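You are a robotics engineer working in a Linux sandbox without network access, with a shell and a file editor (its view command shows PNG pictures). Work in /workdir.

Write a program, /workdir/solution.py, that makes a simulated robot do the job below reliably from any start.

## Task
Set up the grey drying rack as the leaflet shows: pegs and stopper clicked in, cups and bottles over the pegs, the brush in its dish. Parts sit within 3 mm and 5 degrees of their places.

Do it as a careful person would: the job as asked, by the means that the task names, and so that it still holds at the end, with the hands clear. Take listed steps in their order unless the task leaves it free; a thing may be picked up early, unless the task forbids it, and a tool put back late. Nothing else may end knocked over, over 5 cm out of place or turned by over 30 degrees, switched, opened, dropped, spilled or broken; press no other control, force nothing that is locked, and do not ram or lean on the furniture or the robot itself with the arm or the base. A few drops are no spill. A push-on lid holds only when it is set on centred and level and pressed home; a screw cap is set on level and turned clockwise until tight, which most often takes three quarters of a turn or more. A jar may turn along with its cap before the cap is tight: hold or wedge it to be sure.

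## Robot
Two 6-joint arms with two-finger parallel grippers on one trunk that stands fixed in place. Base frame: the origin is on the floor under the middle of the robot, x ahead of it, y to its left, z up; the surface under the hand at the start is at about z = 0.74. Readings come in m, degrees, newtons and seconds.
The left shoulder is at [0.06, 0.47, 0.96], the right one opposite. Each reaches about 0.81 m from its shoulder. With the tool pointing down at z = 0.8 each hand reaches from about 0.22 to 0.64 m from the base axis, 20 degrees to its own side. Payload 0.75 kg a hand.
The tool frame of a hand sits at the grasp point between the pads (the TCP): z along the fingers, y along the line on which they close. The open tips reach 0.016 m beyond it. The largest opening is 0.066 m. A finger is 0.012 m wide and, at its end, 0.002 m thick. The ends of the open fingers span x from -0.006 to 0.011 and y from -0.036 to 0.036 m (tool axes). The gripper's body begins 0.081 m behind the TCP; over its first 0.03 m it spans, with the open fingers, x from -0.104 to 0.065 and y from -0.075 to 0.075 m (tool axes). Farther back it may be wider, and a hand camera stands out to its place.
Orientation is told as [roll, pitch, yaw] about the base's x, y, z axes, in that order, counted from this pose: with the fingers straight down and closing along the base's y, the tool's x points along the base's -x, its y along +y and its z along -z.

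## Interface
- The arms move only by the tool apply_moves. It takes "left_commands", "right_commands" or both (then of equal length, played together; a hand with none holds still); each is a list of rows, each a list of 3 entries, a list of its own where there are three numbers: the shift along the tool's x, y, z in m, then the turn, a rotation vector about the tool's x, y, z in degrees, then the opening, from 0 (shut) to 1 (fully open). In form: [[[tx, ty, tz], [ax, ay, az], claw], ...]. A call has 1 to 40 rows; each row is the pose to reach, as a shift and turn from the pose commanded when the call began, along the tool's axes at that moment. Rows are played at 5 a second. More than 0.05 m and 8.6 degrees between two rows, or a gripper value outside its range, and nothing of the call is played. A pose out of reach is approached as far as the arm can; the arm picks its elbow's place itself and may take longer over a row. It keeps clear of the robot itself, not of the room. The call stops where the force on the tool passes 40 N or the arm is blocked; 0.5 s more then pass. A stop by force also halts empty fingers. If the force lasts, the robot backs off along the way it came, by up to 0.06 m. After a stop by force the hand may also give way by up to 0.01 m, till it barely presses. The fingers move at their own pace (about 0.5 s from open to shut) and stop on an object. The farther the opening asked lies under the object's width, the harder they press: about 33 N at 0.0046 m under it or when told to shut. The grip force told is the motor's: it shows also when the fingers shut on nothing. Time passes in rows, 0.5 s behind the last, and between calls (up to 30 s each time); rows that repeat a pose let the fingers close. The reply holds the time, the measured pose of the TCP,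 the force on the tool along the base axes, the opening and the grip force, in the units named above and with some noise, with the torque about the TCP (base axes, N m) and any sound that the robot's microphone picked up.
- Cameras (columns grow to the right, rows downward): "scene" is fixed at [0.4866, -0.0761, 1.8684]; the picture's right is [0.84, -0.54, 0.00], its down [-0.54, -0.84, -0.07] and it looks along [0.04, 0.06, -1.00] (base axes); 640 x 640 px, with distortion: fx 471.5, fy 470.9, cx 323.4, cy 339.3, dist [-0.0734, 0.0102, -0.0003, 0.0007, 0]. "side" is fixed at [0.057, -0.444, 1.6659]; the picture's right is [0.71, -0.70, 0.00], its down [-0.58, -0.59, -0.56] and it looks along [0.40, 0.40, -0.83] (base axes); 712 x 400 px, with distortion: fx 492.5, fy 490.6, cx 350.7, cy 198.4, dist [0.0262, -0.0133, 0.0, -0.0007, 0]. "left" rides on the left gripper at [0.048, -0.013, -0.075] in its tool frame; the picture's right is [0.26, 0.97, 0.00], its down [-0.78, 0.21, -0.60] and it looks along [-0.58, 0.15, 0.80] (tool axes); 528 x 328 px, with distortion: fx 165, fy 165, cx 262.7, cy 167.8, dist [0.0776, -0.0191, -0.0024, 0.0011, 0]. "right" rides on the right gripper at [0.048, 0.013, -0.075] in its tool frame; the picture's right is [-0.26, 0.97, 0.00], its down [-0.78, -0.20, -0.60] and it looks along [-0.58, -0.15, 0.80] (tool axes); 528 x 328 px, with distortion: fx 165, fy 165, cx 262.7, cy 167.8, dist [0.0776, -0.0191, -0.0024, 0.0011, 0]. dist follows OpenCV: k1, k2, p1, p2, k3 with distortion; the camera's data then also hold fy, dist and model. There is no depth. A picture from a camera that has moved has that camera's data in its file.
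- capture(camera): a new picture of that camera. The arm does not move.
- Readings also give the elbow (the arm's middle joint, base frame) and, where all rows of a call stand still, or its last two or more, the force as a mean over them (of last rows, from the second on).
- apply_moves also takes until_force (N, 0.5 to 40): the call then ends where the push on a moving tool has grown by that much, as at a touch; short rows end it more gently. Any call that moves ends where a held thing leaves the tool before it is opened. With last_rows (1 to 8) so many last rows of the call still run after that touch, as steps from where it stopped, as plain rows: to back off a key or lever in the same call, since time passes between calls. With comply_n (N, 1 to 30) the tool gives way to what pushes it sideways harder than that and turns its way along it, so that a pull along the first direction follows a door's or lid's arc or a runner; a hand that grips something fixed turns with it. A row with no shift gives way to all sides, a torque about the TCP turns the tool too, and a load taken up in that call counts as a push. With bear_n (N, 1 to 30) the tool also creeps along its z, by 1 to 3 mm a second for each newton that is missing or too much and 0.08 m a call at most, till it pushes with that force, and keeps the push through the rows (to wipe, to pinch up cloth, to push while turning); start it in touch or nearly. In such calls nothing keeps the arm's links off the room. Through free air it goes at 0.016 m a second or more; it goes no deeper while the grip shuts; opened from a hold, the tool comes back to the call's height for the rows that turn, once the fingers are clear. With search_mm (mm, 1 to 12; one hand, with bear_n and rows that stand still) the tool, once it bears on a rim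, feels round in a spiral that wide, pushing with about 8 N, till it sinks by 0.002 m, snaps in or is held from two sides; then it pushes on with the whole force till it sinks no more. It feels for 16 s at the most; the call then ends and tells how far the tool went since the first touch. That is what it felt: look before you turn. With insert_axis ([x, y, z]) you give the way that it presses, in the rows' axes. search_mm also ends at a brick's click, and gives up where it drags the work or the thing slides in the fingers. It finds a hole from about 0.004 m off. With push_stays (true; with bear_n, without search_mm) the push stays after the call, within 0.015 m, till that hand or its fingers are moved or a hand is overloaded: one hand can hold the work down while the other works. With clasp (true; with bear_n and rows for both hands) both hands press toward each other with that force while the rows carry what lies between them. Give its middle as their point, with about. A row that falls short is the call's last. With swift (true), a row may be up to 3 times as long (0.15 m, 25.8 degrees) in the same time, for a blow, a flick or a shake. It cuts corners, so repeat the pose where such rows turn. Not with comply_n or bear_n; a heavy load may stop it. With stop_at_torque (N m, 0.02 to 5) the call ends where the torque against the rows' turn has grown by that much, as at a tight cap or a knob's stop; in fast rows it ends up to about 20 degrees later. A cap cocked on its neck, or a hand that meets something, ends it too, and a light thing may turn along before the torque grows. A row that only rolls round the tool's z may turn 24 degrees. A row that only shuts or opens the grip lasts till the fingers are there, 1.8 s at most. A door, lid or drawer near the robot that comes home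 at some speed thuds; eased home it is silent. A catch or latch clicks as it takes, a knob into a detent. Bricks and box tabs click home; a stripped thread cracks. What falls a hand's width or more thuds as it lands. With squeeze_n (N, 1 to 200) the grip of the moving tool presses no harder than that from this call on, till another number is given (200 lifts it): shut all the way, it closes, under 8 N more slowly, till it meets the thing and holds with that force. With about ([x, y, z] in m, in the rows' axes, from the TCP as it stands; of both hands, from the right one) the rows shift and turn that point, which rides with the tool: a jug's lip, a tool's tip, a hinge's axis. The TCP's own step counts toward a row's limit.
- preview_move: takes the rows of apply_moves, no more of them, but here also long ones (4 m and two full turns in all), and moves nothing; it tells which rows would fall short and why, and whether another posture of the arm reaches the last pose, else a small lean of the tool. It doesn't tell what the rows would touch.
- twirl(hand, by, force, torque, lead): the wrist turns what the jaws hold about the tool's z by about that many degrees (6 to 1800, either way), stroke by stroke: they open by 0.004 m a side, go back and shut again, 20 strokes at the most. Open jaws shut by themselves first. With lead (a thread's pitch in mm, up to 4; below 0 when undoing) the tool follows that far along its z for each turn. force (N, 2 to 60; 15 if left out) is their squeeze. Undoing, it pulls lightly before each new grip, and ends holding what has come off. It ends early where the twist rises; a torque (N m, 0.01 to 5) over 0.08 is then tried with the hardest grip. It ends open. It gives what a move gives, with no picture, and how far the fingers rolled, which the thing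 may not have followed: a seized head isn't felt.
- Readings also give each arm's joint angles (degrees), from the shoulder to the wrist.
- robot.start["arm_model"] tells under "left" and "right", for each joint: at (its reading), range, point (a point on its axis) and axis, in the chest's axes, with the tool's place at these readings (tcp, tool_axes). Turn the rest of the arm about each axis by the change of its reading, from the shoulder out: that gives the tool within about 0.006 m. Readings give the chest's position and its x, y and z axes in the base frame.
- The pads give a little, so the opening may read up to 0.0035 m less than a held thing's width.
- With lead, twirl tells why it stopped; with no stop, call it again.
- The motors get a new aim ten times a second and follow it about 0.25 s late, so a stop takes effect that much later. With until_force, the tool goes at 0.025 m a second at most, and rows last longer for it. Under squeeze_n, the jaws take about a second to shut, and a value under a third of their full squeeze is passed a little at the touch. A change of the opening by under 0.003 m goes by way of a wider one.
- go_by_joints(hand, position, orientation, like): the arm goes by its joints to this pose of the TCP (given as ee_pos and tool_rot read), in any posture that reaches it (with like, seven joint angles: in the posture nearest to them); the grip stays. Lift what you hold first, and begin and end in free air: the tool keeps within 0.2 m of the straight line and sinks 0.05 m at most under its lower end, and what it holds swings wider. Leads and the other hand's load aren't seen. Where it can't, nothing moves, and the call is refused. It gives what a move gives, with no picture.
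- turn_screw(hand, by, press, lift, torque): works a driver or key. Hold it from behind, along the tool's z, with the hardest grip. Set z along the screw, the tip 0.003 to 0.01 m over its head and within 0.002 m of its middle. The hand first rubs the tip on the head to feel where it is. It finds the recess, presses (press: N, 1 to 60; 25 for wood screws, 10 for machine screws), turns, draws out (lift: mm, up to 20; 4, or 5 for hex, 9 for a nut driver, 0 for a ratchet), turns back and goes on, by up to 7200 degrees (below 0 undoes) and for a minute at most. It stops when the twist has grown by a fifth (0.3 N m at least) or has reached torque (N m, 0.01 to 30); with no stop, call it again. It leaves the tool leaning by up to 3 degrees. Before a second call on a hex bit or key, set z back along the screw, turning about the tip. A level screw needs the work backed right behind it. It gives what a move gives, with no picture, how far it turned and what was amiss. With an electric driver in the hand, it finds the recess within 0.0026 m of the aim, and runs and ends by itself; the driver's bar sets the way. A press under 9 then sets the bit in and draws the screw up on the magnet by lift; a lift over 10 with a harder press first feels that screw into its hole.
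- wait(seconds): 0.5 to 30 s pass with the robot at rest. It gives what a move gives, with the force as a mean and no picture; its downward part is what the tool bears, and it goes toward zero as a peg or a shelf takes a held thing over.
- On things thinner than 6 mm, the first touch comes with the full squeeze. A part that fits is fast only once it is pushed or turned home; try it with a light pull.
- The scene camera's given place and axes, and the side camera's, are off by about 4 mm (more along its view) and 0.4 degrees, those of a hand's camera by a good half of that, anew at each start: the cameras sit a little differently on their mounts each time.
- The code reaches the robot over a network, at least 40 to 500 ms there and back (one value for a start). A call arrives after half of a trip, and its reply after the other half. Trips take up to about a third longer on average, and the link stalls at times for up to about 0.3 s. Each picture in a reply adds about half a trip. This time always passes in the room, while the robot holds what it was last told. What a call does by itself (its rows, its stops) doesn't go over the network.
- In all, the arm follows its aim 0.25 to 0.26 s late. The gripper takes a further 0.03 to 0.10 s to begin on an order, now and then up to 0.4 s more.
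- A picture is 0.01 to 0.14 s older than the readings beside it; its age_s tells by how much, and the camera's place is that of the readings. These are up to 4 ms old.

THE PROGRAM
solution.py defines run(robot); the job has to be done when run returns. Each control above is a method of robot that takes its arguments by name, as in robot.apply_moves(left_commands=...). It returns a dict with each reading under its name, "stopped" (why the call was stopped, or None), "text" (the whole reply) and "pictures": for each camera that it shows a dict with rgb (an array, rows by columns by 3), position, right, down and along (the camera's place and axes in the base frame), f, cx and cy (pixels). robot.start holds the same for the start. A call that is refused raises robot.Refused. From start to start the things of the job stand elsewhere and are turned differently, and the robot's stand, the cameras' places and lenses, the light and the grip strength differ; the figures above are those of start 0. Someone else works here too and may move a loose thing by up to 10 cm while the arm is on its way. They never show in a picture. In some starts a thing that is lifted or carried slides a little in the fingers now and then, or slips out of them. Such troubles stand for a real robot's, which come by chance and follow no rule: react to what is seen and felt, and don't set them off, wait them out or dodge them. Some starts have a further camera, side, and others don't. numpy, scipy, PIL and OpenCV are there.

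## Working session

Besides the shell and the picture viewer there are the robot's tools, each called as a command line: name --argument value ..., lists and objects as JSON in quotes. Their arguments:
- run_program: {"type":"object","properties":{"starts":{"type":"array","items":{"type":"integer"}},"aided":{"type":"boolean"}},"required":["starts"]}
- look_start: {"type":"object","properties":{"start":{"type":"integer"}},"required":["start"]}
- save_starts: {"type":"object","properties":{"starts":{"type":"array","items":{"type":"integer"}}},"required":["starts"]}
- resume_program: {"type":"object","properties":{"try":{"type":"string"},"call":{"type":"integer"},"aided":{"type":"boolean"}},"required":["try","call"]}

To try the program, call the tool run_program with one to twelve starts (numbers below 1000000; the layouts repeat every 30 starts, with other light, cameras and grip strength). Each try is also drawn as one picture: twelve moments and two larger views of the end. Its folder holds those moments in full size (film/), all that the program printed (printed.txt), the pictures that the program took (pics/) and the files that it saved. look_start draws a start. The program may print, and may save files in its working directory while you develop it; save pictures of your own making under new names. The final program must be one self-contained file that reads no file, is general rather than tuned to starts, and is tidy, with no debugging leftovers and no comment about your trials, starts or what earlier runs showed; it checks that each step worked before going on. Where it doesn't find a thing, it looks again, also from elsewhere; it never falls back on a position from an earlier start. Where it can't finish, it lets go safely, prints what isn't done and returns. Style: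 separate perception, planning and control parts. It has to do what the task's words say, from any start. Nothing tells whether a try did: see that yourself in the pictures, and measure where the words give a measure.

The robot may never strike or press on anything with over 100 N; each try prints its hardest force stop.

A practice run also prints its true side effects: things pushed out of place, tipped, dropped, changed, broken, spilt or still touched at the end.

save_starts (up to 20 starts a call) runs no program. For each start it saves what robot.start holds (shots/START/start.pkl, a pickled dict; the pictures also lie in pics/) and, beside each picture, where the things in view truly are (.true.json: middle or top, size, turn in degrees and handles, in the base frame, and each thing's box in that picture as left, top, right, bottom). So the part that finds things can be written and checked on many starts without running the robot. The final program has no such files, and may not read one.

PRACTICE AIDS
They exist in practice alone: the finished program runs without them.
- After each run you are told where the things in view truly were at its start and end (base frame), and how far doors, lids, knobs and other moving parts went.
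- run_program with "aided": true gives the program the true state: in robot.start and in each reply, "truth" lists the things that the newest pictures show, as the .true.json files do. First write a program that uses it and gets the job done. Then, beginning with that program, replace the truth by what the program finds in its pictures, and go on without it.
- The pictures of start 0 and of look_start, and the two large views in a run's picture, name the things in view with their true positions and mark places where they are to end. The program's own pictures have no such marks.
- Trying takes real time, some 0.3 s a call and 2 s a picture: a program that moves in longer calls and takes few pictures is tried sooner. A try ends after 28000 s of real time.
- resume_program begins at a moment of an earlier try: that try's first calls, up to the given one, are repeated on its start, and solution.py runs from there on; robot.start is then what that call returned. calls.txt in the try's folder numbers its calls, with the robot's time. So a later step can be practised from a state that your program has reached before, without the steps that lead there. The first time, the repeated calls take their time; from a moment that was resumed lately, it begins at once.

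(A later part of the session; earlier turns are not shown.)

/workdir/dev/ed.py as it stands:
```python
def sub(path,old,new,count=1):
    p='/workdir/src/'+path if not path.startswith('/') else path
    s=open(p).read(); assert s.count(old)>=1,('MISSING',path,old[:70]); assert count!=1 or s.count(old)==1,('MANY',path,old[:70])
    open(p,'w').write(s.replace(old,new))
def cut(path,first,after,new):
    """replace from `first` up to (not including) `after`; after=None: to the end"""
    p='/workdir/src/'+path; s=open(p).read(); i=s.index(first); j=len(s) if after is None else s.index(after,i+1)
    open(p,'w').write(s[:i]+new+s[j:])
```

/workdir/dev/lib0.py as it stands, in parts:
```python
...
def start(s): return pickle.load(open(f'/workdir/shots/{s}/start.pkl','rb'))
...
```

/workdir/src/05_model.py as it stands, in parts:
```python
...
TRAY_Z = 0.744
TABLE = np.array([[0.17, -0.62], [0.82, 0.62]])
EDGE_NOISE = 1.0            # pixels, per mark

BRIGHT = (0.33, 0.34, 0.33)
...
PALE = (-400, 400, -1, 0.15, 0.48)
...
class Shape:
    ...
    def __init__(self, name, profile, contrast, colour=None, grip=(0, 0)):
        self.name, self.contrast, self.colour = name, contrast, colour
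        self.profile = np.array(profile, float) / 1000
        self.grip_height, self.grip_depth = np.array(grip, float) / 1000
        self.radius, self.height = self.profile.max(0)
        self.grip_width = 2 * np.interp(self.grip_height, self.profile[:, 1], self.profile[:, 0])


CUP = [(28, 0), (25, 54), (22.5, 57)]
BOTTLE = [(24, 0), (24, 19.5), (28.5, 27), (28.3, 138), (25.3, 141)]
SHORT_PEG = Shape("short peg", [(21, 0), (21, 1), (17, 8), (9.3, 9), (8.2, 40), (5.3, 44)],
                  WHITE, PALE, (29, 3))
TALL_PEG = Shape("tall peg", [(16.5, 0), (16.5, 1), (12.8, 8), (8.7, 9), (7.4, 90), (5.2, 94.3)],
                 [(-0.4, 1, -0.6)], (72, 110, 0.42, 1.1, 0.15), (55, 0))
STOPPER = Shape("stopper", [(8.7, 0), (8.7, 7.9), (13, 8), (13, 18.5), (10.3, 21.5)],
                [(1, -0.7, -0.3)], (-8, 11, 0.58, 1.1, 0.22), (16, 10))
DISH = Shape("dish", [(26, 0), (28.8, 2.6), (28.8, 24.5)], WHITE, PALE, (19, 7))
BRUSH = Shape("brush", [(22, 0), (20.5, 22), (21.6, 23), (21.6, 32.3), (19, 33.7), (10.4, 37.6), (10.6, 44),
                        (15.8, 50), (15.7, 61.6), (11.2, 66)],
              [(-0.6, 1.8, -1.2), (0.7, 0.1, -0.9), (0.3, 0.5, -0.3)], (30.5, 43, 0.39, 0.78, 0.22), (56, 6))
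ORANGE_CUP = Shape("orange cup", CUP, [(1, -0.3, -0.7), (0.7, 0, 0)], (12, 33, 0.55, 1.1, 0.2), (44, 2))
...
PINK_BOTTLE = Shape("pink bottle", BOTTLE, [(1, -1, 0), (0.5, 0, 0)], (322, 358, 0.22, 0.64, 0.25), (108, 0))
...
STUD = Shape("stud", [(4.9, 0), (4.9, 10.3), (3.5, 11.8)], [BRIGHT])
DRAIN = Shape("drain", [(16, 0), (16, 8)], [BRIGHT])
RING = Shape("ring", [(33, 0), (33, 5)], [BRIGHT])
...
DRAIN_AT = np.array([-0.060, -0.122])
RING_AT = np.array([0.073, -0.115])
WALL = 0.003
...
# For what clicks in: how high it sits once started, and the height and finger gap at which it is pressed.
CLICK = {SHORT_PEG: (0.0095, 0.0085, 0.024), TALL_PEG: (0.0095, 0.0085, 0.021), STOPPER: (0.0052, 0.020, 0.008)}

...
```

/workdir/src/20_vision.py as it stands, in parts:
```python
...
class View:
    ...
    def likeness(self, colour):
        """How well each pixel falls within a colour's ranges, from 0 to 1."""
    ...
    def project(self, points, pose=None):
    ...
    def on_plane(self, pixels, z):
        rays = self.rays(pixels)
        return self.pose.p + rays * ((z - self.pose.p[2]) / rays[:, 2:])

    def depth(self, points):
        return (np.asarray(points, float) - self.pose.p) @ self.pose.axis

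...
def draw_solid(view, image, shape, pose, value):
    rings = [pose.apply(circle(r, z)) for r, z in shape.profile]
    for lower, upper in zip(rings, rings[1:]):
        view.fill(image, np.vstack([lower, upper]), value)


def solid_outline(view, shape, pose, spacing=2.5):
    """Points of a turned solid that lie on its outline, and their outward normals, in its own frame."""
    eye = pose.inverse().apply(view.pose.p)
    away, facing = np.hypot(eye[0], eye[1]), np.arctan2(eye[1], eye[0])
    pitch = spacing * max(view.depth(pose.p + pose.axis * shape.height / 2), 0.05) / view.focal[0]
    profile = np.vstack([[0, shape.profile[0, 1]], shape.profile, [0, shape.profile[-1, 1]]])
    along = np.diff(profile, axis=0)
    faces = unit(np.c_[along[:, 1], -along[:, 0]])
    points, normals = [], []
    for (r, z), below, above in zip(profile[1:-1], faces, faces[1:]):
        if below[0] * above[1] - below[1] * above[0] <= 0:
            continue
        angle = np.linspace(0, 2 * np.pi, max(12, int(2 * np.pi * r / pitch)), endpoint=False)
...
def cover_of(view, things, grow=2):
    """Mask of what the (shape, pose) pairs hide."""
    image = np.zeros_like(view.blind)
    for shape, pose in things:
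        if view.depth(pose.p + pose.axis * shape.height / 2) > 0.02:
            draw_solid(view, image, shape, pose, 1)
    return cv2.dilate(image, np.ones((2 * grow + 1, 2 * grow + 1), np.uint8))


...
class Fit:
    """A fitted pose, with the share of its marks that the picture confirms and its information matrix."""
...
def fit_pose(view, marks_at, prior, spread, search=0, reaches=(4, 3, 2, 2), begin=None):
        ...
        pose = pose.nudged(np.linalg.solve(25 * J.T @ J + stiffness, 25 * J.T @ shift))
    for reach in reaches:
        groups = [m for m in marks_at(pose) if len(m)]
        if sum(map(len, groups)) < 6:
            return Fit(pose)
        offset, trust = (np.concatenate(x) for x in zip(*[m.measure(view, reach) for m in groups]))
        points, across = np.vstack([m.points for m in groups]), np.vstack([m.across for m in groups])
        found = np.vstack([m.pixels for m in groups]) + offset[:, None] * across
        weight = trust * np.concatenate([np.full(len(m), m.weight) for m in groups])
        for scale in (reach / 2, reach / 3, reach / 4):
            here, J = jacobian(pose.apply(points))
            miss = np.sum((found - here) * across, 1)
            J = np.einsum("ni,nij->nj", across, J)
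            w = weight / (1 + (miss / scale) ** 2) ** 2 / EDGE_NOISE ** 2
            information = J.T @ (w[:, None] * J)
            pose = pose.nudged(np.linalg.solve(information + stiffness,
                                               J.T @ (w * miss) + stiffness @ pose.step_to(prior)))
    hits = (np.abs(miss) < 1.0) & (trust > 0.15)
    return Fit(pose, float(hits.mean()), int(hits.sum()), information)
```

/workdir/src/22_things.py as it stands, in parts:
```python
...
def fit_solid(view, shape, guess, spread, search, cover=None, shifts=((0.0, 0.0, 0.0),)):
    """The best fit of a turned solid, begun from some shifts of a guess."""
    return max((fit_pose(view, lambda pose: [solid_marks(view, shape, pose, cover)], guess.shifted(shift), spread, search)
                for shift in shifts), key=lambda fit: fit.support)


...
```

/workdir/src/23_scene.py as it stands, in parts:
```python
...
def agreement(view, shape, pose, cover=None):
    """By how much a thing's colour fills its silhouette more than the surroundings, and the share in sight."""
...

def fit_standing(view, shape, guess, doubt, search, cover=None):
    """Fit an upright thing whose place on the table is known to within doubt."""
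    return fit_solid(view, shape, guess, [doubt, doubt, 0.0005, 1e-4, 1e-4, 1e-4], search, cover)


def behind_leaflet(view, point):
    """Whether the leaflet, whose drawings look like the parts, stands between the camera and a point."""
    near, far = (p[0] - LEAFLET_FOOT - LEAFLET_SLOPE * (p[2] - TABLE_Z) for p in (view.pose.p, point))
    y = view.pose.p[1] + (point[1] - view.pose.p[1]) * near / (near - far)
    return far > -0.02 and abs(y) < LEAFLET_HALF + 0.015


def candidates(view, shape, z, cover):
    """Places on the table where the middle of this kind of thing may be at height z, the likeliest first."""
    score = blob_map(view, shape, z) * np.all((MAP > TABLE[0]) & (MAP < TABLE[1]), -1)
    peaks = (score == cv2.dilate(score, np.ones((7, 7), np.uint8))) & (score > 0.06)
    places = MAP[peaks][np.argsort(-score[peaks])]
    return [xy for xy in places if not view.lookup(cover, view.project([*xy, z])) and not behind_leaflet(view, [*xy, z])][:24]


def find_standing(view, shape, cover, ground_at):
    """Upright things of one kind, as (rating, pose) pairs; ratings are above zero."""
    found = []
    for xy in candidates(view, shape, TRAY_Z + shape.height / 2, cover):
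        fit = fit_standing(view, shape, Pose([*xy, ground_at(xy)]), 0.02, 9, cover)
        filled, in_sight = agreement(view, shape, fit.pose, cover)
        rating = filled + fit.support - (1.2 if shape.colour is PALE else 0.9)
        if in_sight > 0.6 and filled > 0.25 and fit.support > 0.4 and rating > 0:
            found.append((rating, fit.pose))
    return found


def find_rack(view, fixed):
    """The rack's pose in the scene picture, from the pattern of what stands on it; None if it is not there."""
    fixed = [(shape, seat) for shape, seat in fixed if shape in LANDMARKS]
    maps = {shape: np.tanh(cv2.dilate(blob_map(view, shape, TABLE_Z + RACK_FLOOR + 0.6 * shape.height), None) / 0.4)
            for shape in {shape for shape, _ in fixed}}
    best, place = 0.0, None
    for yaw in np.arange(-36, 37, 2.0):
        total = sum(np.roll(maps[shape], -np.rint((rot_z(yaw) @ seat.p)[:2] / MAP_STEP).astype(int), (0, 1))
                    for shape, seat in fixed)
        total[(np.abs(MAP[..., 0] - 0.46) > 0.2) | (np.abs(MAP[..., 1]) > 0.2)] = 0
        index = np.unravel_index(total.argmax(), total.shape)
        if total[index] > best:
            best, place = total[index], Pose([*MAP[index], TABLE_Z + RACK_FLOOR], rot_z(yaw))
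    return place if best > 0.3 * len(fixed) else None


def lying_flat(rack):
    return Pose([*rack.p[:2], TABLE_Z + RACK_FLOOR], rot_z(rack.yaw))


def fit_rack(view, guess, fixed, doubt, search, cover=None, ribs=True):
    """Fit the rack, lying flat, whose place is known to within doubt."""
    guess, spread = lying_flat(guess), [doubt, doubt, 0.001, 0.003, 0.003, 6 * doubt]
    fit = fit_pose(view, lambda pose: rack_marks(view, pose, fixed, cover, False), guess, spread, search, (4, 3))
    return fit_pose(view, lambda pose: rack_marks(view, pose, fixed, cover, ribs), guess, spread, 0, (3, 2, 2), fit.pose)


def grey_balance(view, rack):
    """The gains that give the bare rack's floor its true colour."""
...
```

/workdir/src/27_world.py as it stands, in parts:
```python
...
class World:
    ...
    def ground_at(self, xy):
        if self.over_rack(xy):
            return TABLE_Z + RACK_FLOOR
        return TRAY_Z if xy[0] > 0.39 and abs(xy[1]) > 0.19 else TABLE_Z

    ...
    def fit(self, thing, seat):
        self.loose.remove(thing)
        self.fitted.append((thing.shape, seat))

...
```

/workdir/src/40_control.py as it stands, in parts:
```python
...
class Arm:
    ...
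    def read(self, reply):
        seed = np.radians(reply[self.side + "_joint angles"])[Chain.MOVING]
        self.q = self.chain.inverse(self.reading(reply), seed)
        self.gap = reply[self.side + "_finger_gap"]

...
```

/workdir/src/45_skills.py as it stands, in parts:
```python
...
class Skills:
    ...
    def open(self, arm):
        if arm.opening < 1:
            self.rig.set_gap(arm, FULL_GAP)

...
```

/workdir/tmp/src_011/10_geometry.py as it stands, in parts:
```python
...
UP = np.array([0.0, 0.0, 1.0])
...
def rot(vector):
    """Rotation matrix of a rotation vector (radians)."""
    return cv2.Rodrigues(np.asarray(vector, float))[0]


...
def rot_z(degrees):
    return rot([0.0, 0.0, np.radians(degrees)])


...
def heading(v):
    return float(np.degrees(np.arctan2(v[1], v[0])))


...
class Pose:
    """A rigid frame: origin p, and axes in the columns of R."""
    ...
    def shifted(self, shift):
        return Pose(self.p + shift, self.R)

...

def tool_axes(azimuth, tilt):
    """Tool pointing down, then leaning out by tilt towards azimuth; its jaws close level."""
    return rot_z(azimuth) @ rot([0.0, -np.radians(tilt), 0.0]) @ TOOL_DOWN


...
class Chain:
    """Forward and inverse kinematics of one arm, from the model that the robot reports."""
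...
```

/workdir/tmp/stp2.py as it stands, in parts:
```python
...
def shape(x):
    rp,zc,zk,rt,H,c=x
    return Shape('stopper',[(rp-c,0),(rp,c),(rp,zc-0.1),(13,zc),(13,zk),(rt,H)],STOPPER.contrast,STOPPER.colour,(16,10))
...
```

```bash
cd /workdir && rm -rf tmp/src_012 && cp -r src tmp/src_012 && python - <<'E'
exec(open('/workdir/dev/ed.py').read())
# model
sub('05_model.py','RING_AT = np.array([0.073, -0.115])','RING_AT = np.array([0.074, -0.115])')
sub('05_model.py','[(16, 0), (16, 8)]','[(16, 0), (16, 10)]')
sub('05_model.py','STOPPER: (0.0052, 0.020, 0.008)','STOPPER: (0.0052, 0.0215, 0.008)')
sub('05_model.py','''        self.grip_width = 2 * np.interp(self.grip_height, self.profile[:, 1], self.profile[:, 0])
''','''        self.grip_width = 2 * np.interp(self.grip_height, self.profile[:, 1], self.profile[:, 0])
        self.lying_lean = min(range(80, 116), key=lambda lean: self.depth_under(0.45 * self.height, lean))
        self.tipping_lean = np.degrees(np.arctan2(self.profile[0, 0], 0.45 * self.height))

    def depth_under(self, height, lean):
        """How far its lowest point lies under the point of its axis at some height, when it leans so."""
        r, z = self.profile.T
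        return np.max(r * np.sin(np.radians(lean)) + (height - z) * np.cos(np.radians(lean)))
''')
# geometry
sub('10_geometry.py','''def tool_axes(azimuth, tilt):''','''def leaning(lean, towards):
    """Axes of a thing whose top leans towards a heading."""
    return rot_z(towards) @ rot([0.0, np.radians(lean), 0.0])


def resting(shape, point, lean, towards):
    """The pose of a leaning thing that touches the ground with its middle over a point of it."""
    R = leaning(lean, towards) if lean else np.eye(3)
    return Pose(point + shape.depth_under(shape.height / 2, lean) * UP - shape.height / 2 * R[:, 2], R)


def middle_of(shape, pose):
    return pose.p + pose.axis * shape.height / 2


def turn_between(A, B):
    """The angle between two sets of axes, in degrees."""
    return float(np.degrees(np.arccos(np.clip((np.sum(A * B) - 1) / 2, -1.0, 1.0))))


def tool_axes(azimuth, tilt):''')
# vision
sub('20_vision.py','max(view.depth(pose.p + pose.axis * shape.height / 2), 0.05)','max(view.depth(middle_of(shape, pose)), 0.05)')
sub('20_vision.py','if view.depth(pose.p + pose.axis * shape.height / 2) > 0.02:','if view.depth(middle_of(shape, pose)) > 0.02:')
sub('20_vision.py','''        weight = trust * np.concatenate([np.full(len(m), m.weight) for m in groups])
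''','''        weight = np.concatenate([np.full(len(m), m.weight) for m in groups])
''')
sub('20_vision.py','w = weight / (1 + (miss / scale) ** 2) ** 2 / EDGE_NOISE ** 2','w = weight * trust / (1 + (miss / scale) ** 2) ** 2')
sub('05_model.py','EDGE_NOISE = 1.0            # pixels, per mark\n','')
sub('20_vision.py','return Fit(pose, float(hits.mean()), int(hits.sum()), information)','return Fit(pose, float(np.average(hits, weights=weight)), int(hits.sum()), information)')
# scene
cut('23_scene.py','def fit_standing','def behind_leaflet','''def fit_loose(view, shape, guess, doubt, search, cover=None):
    """Fit a loose thing whose place is known to within doubt; one that stands upright is kept so."""
    height = 0.0005 if view.depth(guess.p) > 0.4 else 0.002
    return fit_solid(view, shape, guess, [doubt, doubt, height] + [0.1 if guess.lean > 1 else 1e-4] * 3, search, cover)


def rating_of(view, shape, fit, cover):
    """Above zero where both the colour and the outline bear a fit out."""
    filled, in_sight = agreement(view, shape, fit.pose, cover)
    if in_sight < 0.5 or filled < 0.25 or fit.support < 0.4:
        return -1.0
    return filled + fit.support - (1.2 if shape.colour is PALE else 0.9)


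''')
cut('23_scene.py','def find_standing','def find_rack','''def find_standing(view, shape, cover, ground_at):
    """Upright things of one kind, as (rating, pose) pairs."""
    fits = [fit_loose(view, shape, Pose([*xy, ground_at(xy)]), 0.02, 9, cover)
            for xy in candidates(view, shape, TRAY_Z + shape.height / 2, cover)]
    return [(rating_of(view, shape, fit, cover), fit.pose) for fit in fits]


def laid_on_colour(view, shape, pose, evidence, reach):
    """Shift a pose level, by up to reach, to where its silhouette takes in most evidence: (sum, pose)."""
    body, middle = np.zeros_like(view.blind), middle_of(shape, pose)
    draw_solid(view, body, shape, pose, 1)
    x, y, w, h = cv2.boundingRect(body)
    if not w:
        return -np.inf, pose
    n = int(min(reach * view.focal[0] / max(view.depth(middle), 0.05), 70)) + 1
    around = cv2.copyMakeBorder(evidence, n, n, n, n, cv2.BORDER_CONSTANT)[y:y + h + 2 * n, x:x + w + 2 * n]
    _, total, _, corner = cv2.minMaxLoc(cv2.matchTemplate(around, body[y:y + h, x:x + w].astype(np.float32), cv2.TM_CCORR))
    return total, pose.shifted(view.on_plane(view.project(middle) + corner - n, middle[2])[0] - middle)


def find_fallen(view, shape, xy, cover, ground_at):
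    """A thing near a place, in whatever attitude it has come to rest: (rating, pose)."""
    evidence = np.where((view.blind > 0) | (cover > 0), -0.1, view.likeness(shape.colour) - 0.5).astype(np.float32)
    attitudes = ([(0, 0), (180, 0)] + [(lean, towards) for lean in (15, 35, 60) for towards in range(0, 360, 30)]
                 + [(shape.lying_lean, towards) for towards in range(0, 360, 15)])
    rated = []
    for lean, towards in attitudes:
        total, place = 0.0, xy
        for reach in (0.025 + 0.35 * shape.height, 0.008):
            pose = resting(shape, np.array([*place, ground_at(place)]), lean, towards)
            total, pose = laid_on_colour(view, shape, pose, evidence, reach)
            place = middle_of(shape, pose)[:2]
        rated.append((total, pose))
    guesses = [pose for _, pose in rated[:1] + sorted(rated[1:], key=lambda item: -item[0])[:7]]
    fits = [fit_loose(view, shape, fit_loose(view, shape, pose, 0.01, 3, cover).pose, 0.01, 0, cover) for pose in guesses]
    usual = lambda lean: 0.15 if lean < 1 else 0.05 if abs(lean - shape.lying_lean) < 8 else 0.0
    rating, pose = max(((rating_of(view, shape, fit, cover) + usual(fit.pose.lean), fit.pose) for fit in fits),
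                       key=lambda item: item[0])
    return rating - usual(pose.lean), Pose(pose.p, leaning(pose.lean, heading(pose.axis)) if pose.lean > 4 else None)


''')
E
grep -n "fit_standing\|EDGE_NOISE" src/*.py; python - <<'E'
exec(open('/workdir/dev/lib0.py').read())
for s in (SHORT_PEG,TALL_PEG,STOPPER,DISH,BRUSH,ORANGE_CUP,PINK_BOTTLE): print(s.name,s.lying_lean,round(s.tipping_lean))
st=start(0); c=Chain(st,'left'); print(np.degrees(c.limits),np.degrees(c.rest),c.hand_length)
E
```

```text
src/45_skills.py:162:        fit = fit_standing(view, shape, thing.pose, doubt, search, cover)
short peg 108 47
tall peg 96 21
stopper 90 42
dish 90 67
brush 91 37
orange cup 93 48
pink bottle 90 21
[[-175.  175.]
 [-104.   70.]
 [   2.  178.]
 [-175.  175.]
 [-105.  126.]
 [-175.  175.]] [42.84 16.4  82.95  0.12 81.57 42.57] 0.19972596225829028
```

```bash
cd /workdir && wc -l src/*.py && cat src/00_head.py src/05_model.py src/10_geometry.py
```

```text
   13 src/00_head.py
  102 src/05_model.py
  177 src/10_geometry.py
  299 src/20_vision.py
  102 src/22_things.py
  145 src/23_scene.py
   69 src/25_calib.py
   71 src/27_world.py
  172 src/30_plan.py
  195 src/40_control.py
  390 src/45_skills.py
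  226 src/50_job.py
 1961 total
"""Sets up the drying rack as its leaflet shows.

The rack is drawn close so that both arms can work on it, is fitted out part by part in the
leaflet's order, and is pushed back. The scene camera tells where things are; the hand cameras,
calibrated on the rack, guide each grasp and each insertion, and check the result.
"""

import cv2
import numpy as np
from scipy.optimize import least_squares
from scipy.spatial.transform import Rotation


# ----------------------------------------------------------------------------
# What the things look like (metres)
# ----------------------------------------------------------------------------

TABLE_Z = 0.74
TRAY_Z = 0.744
TABLE = np.array([[0.17, -0.62], [0.82, 0.62]])

BRIGHT = (0.33, 0.34, 0.33)
DARK = (-0.33, -0.34, -0.33)
WHITE = [(0.0, 0.3, 0.7)]
PALE = (-400, 400, -1, 0.15, 0.48)
RACK_GREY = np.array([79.0, 85.0, 91.0])


class Shape:
    """A turned solid.

    profile: (radius, height) pairs in mm from the foot up.
    contrast: mixes of red, green and blue in which it stands out from what is around it.
    colour: its ranges of hue and saturation, and its least brightness.
    grip: the height at which it is gripped, and how far that lies beyond the TCP, in mm."""

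    def __init__(self, name, profile, contrast, colour=None, grip=(0, 0)):
        self.name, self.contrast, self.colour = name, contrast, colour
        self.profile = np.array(profile, float) / 1000
        self.grip_height, self.grip_depth = np.array(grip, float) / 1000
        self.radius, self.height = self.profile.max(0)
        self.grip_width = 2 * np.interp(self.grip_height, self.profile[:, 1], self.profile[:, 0])
        self.lying_lean = min(range(80, 116), key=lambda lean: self.depth_under(0.45 * self.height, lean))
        self.tipping_lean = np.degrees(np.arctan2(self.profile[0, 0], 0.45 * self.height))

    def depth_under(self, height, lean):
        """How far its lowest point lies under the point of its axis at some height, when it leans so."""
        r, z = self.profile.T
        return np.max(r * np.sin(np.radians(lean)) + (height - z) * np.cos(np.radians(lean)))


CUP = [(28, 0), (25, 54), (22.5, 57)]
BOTTLE = [(24, 0), (24, 19.5), (28.5, 27), (28.3, 138), (25.3, 141)]
SHORT_PEG = Shape("short peg", [(21, 0), (21, 1), (17, 8), (9.3, 9), (8.2, 40), (5.3, 44)],
                  WHITE, PALE, (29, 3))
TALL_PEG = Shape("tall peg", [(16.5, 0), (16.5, 1), (12.8, 8), (8.7, 9), (7.4, 90), (5.2, 94.3)],
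                 [(-0.4, 1, -0.6)], (72, 110, 0.42, 1.1, 0.15), (55, 0))
STOPPER = Shape("stopper", [(8.7, 0), (8.7, 7.9), (13, 8), (13, 18.5), (10.3, 21.5)],
                [(1, -0.7, -0.3)], (-8, 11, 0.58, 1.1, 0.22), (16, 10))
DISH = Shape("dish", [(26, 0), (28.8, 2.6), (28.8, 24.5)], WHITE, PALE, (19, 7))
BRUSH = Shape("brush", [(22, 0), (20.5, 22), (21.6, 23), (21.6, 32.3), (19, 33.7), (10.4, 37.6), (10.6, 44),
                        (15.8, 50), (15.7, 61.6), (11.2, 66)],
              [(-0.6, 1.8, -1.2), (0.7, 0.1, -0.9), (0.3, 0.5, -0.3)], (30.5, 43, 0.39, 0.78, 0.22), (56, 6))
ORANGE_CUP = Shape("orange cup", CUP, [(1, -0.3, -0.7), (0.7, 0, 0)], (12, 33, 0.55, 1.1, 0.2), (44, 2))
YELLOW_CUP = Shape("yellow cup", CUP, [(0.3, 0.7, -1), (0.3, 0.4, 0)], (39.5, 64, 0.45, 1.1, 0.2), (44, 2))
BLUE_CUP = Shape("blue cup", CUP, [(-1, 0, 1), (0, 0, 0.7)], (200, 230, 0.34, 1.1, 0.12), (44, 2))
PINK_BOTTLE = Shape("pink bottle", BOTTLE, [(1, -1, 0), (0.5, 0, 0)], (322, 358, 0.22, 0.64, 0.25), (108, 0))
PURPLE_BOTTLE = Shape("purple bottle", BOTTLE, [(0, -1, 1), (0, 0, 0.5)], (250, 290, 0.3, 1.1, 0.15), (108, 0))

# The rack's frame lies in the middle of its ribbed floor, x away from the robot and y to its left.
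RACK_FLOOR = 0.0135
RACK_HALF = np.array([0.127, 0.165])
RACK_RIM = 0.005
RIB_PITCH = 0.01256
RIB_WIDTH = 0.0015
STUD = Shape("stud", [(4.9, 0), (4.9, 10.3), (3.5, 11.8)], [BRIGHT])
DRAIN = Shape("drain", [(16, 0), (16, 10)], [BRIGHT])
RING = Shape("ring", [(33, 0), (33, 5)], [BRIGHT])
STUDS = np.array([[-85, 120], [-85, 38], [-85, -44], [-3, 120], [-3, 38], [-3, -44], [81, 115], [81, 15]]) / 1000
DRAIN_AT = np.array([-0.060, -0.122])
RING_AT = np.array([0.074, -0.115])
WALL = 0.003
# How much each kind counts as a mark of the rack that it stands on.
LANDMARKS = {STUD: 1.0, SHORT_PEG: 1.0, TALL_PEG: 1.0, STOPPER: 1.0, ORANGE_CUP: 0.15, YELLOW_CUP: 0.15,
             BLUE_CUP: 0.15, PINK_BOTTLE: 0.1, PURPLE_BOTTLE: 0.1}

# The leaflet's steps: each part with its place on the rack.
LEAFLET = ([(SHORT_PEG, (*STUDS[k], 0)) for k in (5, 2, 4, 1, 3, 0)]
           + [(TALL_PEG, (*STUDS[k], 0)) for k in (7, 6)]
           + [(STOPPER, (*DRAIN_AT, 0.002)), (DISH, (*RING_AT, 0))]
           + [(cup, (*STUDS[k], 0)) for cup, k in ((YELLOW_CUP, 3), (BLUE_CUP, 4), (ORANGE_CUP, 5),
                                                   (ORANGE_CUP, 0), (YELLOW_CUP, 1), (BLUE_CUP, 2))]
           + [(BRUSH, (*RING_AT, 0.0045)), (PINK_BOTTLE, (*STUDS[6], 0)), (PURPLE_BOTTLE, (*STUDS[7], 0))])

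# For each kind: how high above its seat it passes over what it goes on, and where it must be in line.
WAY_IN = {SHORT_PEG: (0.015, 0.015), TALL_PEG: (0.015, 0.015), STOPPER: (0.011, 0.011), DISH: (0.012, 0.009),
          BRUSH: (0.027, 0.005), ORANGE_CUP: (0.05, 0.011), YELLOW_CUP: (0.05, 0.011), BLUE_CUP: (0.05, 0.011),
          PINK_BOTTLE: (0.1, 0.011), PURPLE_BOTTLE: (0.1, 0.011)}
# For what clicks in: how high it sits once started, and the height and finger gap at which it is pressed.
CLICK = {SHORT_PEG: (0.0095, 0.0085, 0.024), TALL_PEG: (0.0095, 0.0085, 0.021), STOPPER: (0.0052, 0.0215, 0.008)}

# A finger in the tool's frame, y counted outwards from its pad: knee, tip (two corners) and root.
FINGER_EDGE = np.array([[17.2, 23.5, -31.0], [8.6, 0.1, 16.0], [-2.0, 0.2, 16.2], [-22.0, 5.6, -40.0]]) / 1000
FINGER_HULLS = [np.array(corners) / 1000 for corners in (
    [[8.6, 0, 16], [-2, 0, 16], [19, 27, -38], [20, 0, -40], [-22, 5, -40], [-20, 27, -40], [-28, 5, -62], [20, 0, -62]],
    [[x, y, z] for y in (1, 24) for x, z in ((17, -38), (25, -44), (28.5, -51), (27, -60), (5, -75), (-25, -60))])]

# The gripper's body as boxes in the tool's frame: rail, camera, the bracket opposite it, and wrist.
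HAND_BOXES = [((-0.033, -0.077, -0.125), (0.033, 0.077, -0.080)), ((0.03, -0.028, -0.115), (0.067, 0.028, -0.068)),
              ((-0.106, -0.028, -0.13), (-0.03, 0.028, -0.080)), ((-0.05, -0.04, -0.23), (0.05, 0.04, -0.125))]
FULL_GAP = 0.066
PAD_MIDDLE = 0.0025
TIP_MIDDLE, TIP_CORNER = np.array([0.0033, 0, 0.016]), np.array([0.0076, 0, 0.016])
PLATFORM_EDGE, PLATFORM_Z = 0.168, 0.83
LEAFLET_FOOT, LEAFLET_SLOPE, LEAFLET_HALF = 0.728, 0.58, 0.24
# ----------------------------------------------------------------------------
# Geometry
# ----------------------------------------------------------------------------

UP = np.array([0.0, 0.0, 1.0])
TOOL_DOWN = np.diag([-1.0, 1.0, -1.0])


def unit(v):
    v = np.asarray(v, float)
    return v / np.maximum(np.linalg.norm(v, axis=-1, keepdims=True), 1e-12)


def rot(vector):
    """Rotation matrix of a rotation vector (radians)."""
    return cv2.Rodrigues(np.asarray(vector, float))[0]


def rotvec(matrix):
    return Rotation.from_matrix(matrix).as_rotvec()


def rot_z(degrees):
    return rot([0.0, 0.0, np.radians(degrees)])


def rot_between(a, b):
    """The smallest rotation that turns unit vector a into unit vector b."""
    axis = np.cross(a, b)
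    size = np.linalg.norm(axis)
    if size < 1e-9:
        return np.eye(3) if a @ b > 0 else rot(np.pi * unit(np.cross(a, [0.6, 0.7, 0.4])))
    return rot(axis / size * np.arctan2(size, a @ b))


def angle_between(a, b):
    return float(np.degrees(np.arccos(np.clip(unit(a) @ unit(b), -1.0, 1.0))))


def heading(v):
    return float(np.degrees(np.arctan2(v[1], v[0])))


def wrap(degrees):
    return (degrees + 180.0) % 360.0 - 180.0


def box_corners(low, high):
    return np.stack(np.meshgrid(*zip(low, high)), -1).reshape(-1, 3)


class Pose:
    """A rigid frame: origin p, and axes in the columns of R."""

    def __init__(self, p=(0.0, 0.0, 0.0), R=None):
        self.p = np.array(p, float)
        self.R = np.eye(3) if R is None else np.array(R, float)

    def __matmul__(self, other):
        return Pose(self.p + self.R @ other.p, self.R @ other.R)

    def inverse(self):
        return Pose(-self.R.T @ self.p, self.R.T)

    def apply(self, points):
        return np.asarray(points, float) @ self.R.T + self.p

    def shifted(self, shift):
        return Pose(self.p + shift, self.R)

    def raised(self, height):
        return Pose(self.p + height * UP, self.R)

    def nudged(self, step):
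        """Shifted by step[:3], and turned about its own origin by step[3:]."""
        return Pose(self.p + step[:3], rot(step[3:]) @ self.R)

    def step_to(self, other):
        return np.r_[other.p - self.p, rotvec(other.R @ self.R.T)]

    @property
    def axis(self):
        return self.R[:, 2]

    @property
    def lean(self):
        return angle_between(self.axis, UP)

    @property
    def yaw(self):
        return heading(self.R[:, 0])


def leaning(lean, towards):
    """Axes of a thing whose top leans towards a heading."""
    return rot_z(towards) @ rot([0.0, np.radians(lean), 0.0])


def resting(shape, point, lean, towards):
    """The pose of a leaning thing that touches the ground with its middle over a point of it."""
    R = leaning(lean, towards) if lean else np.eye(3)
    return Pose(point + shape.depth_under(shape.height / 2, lean) * UP - shape.height / 2 * R[:, 2], R)


def middle_of(shape, pose):
    return pose.p + pose.axis * shape.height / 2


def turn_between(A, B):
    """The angle between two sets of axes, in degrees."""
    return float(np.degrees(np.arccos(np.clip((np.sum(A * B) - 1) / 2, -1.0, 1.0))))


def tool_axes(azimuth, tilt):
    """Tool pointing down, then leaning out by tilt towards azimuth; its jaws close level."""
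    return rot_z(azimuth) @ rot([0.0, -np.radians(tilt), 0.0]) @ TOOL_DOWN


def axes_of_reading(angles):
    return Rotation.from_euler("xyz", angles, degrees=True).as_matrix() @ TOOL_DOWN


def reading_of_axes(R):
    return Rotation.from_matrix(R @ TOOL_DOWN).as_euler("xyz", degrees=True)


class Chain:
    """Forward and inverse kinematics of one arm, from the model that the robot reports."""

    MOVING = [0, 1, 3, 4, 5, 6]

    def __init__(self, start, side):
        model = start["arm_model"][side]
        chest = Pose(start["chest position"], np.array(start["chest axes"]).T)
        self.rest = np.radians(model["at"])[self.MOVING]
        self.limits = np.radians(model["range"])[self.MOVING]
        self.points = chest.apply(model["point"])[self.MOVING]
        self.axes = unit(np.array(model["axis"])[self.MOVING] @ chest.R.T)
        axes = Rotation.from_matrix(np.array(model["tool_axes"]).T).as_matrix()
        self.tool = chest @ Pose(model["tcp"], axes)
        self.shoulder = self.points[1]
        self.hand_length = np.linalg.norm(self.tool.p - self.points[4])

    def _links(self, q):
        R, t = np.eye(3), np.zeros(3)
        axes, points = [], []
        for axis, point, turn in zip(self.axes, self.points, q - self.rest):
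            axes.append(R @ axis)
            points.append(R @ point + t)
            r = rot(axis * turn)
            t = t + R @ (point - r @ point)
            R = R @ r
        return Pose(t, R) @ self.tool, np.array(axes), np.array(points)

    def joint_places(self, q):
        return self._links(q)[2]

    def forward(self, q):
        """The tool's pose and its Jacobian."""
        pose, axes, points = self._links(q)
        return pose, np.vstack([np.cross(axes, pose.p - points).T, axes.T])

    def inverse(self, goal, seed):
        """Joint angles near seed that reach goal, or come as close as they can."""
        q = np.array(seed, float)
        for _ in range(40):
            pose, J = self.forward(q)
            error = pose.step_to(goal)
            if np.abs(error).max() < 1e-6:
                break
            step = np.linalg.solve(J.T @ J + 1e-6 * np.eye(6), J.T @ error)
            q += step * min(1.0, 0.3 / max(np.abs(step).max(), 1e-9))
        return q

    def stretch(self, pose):
        """Distance from the shoulder to the wrist."""
        return np.linalg.norm(pose.p - self.hand_length * pose.axis - self.shoulder)
```

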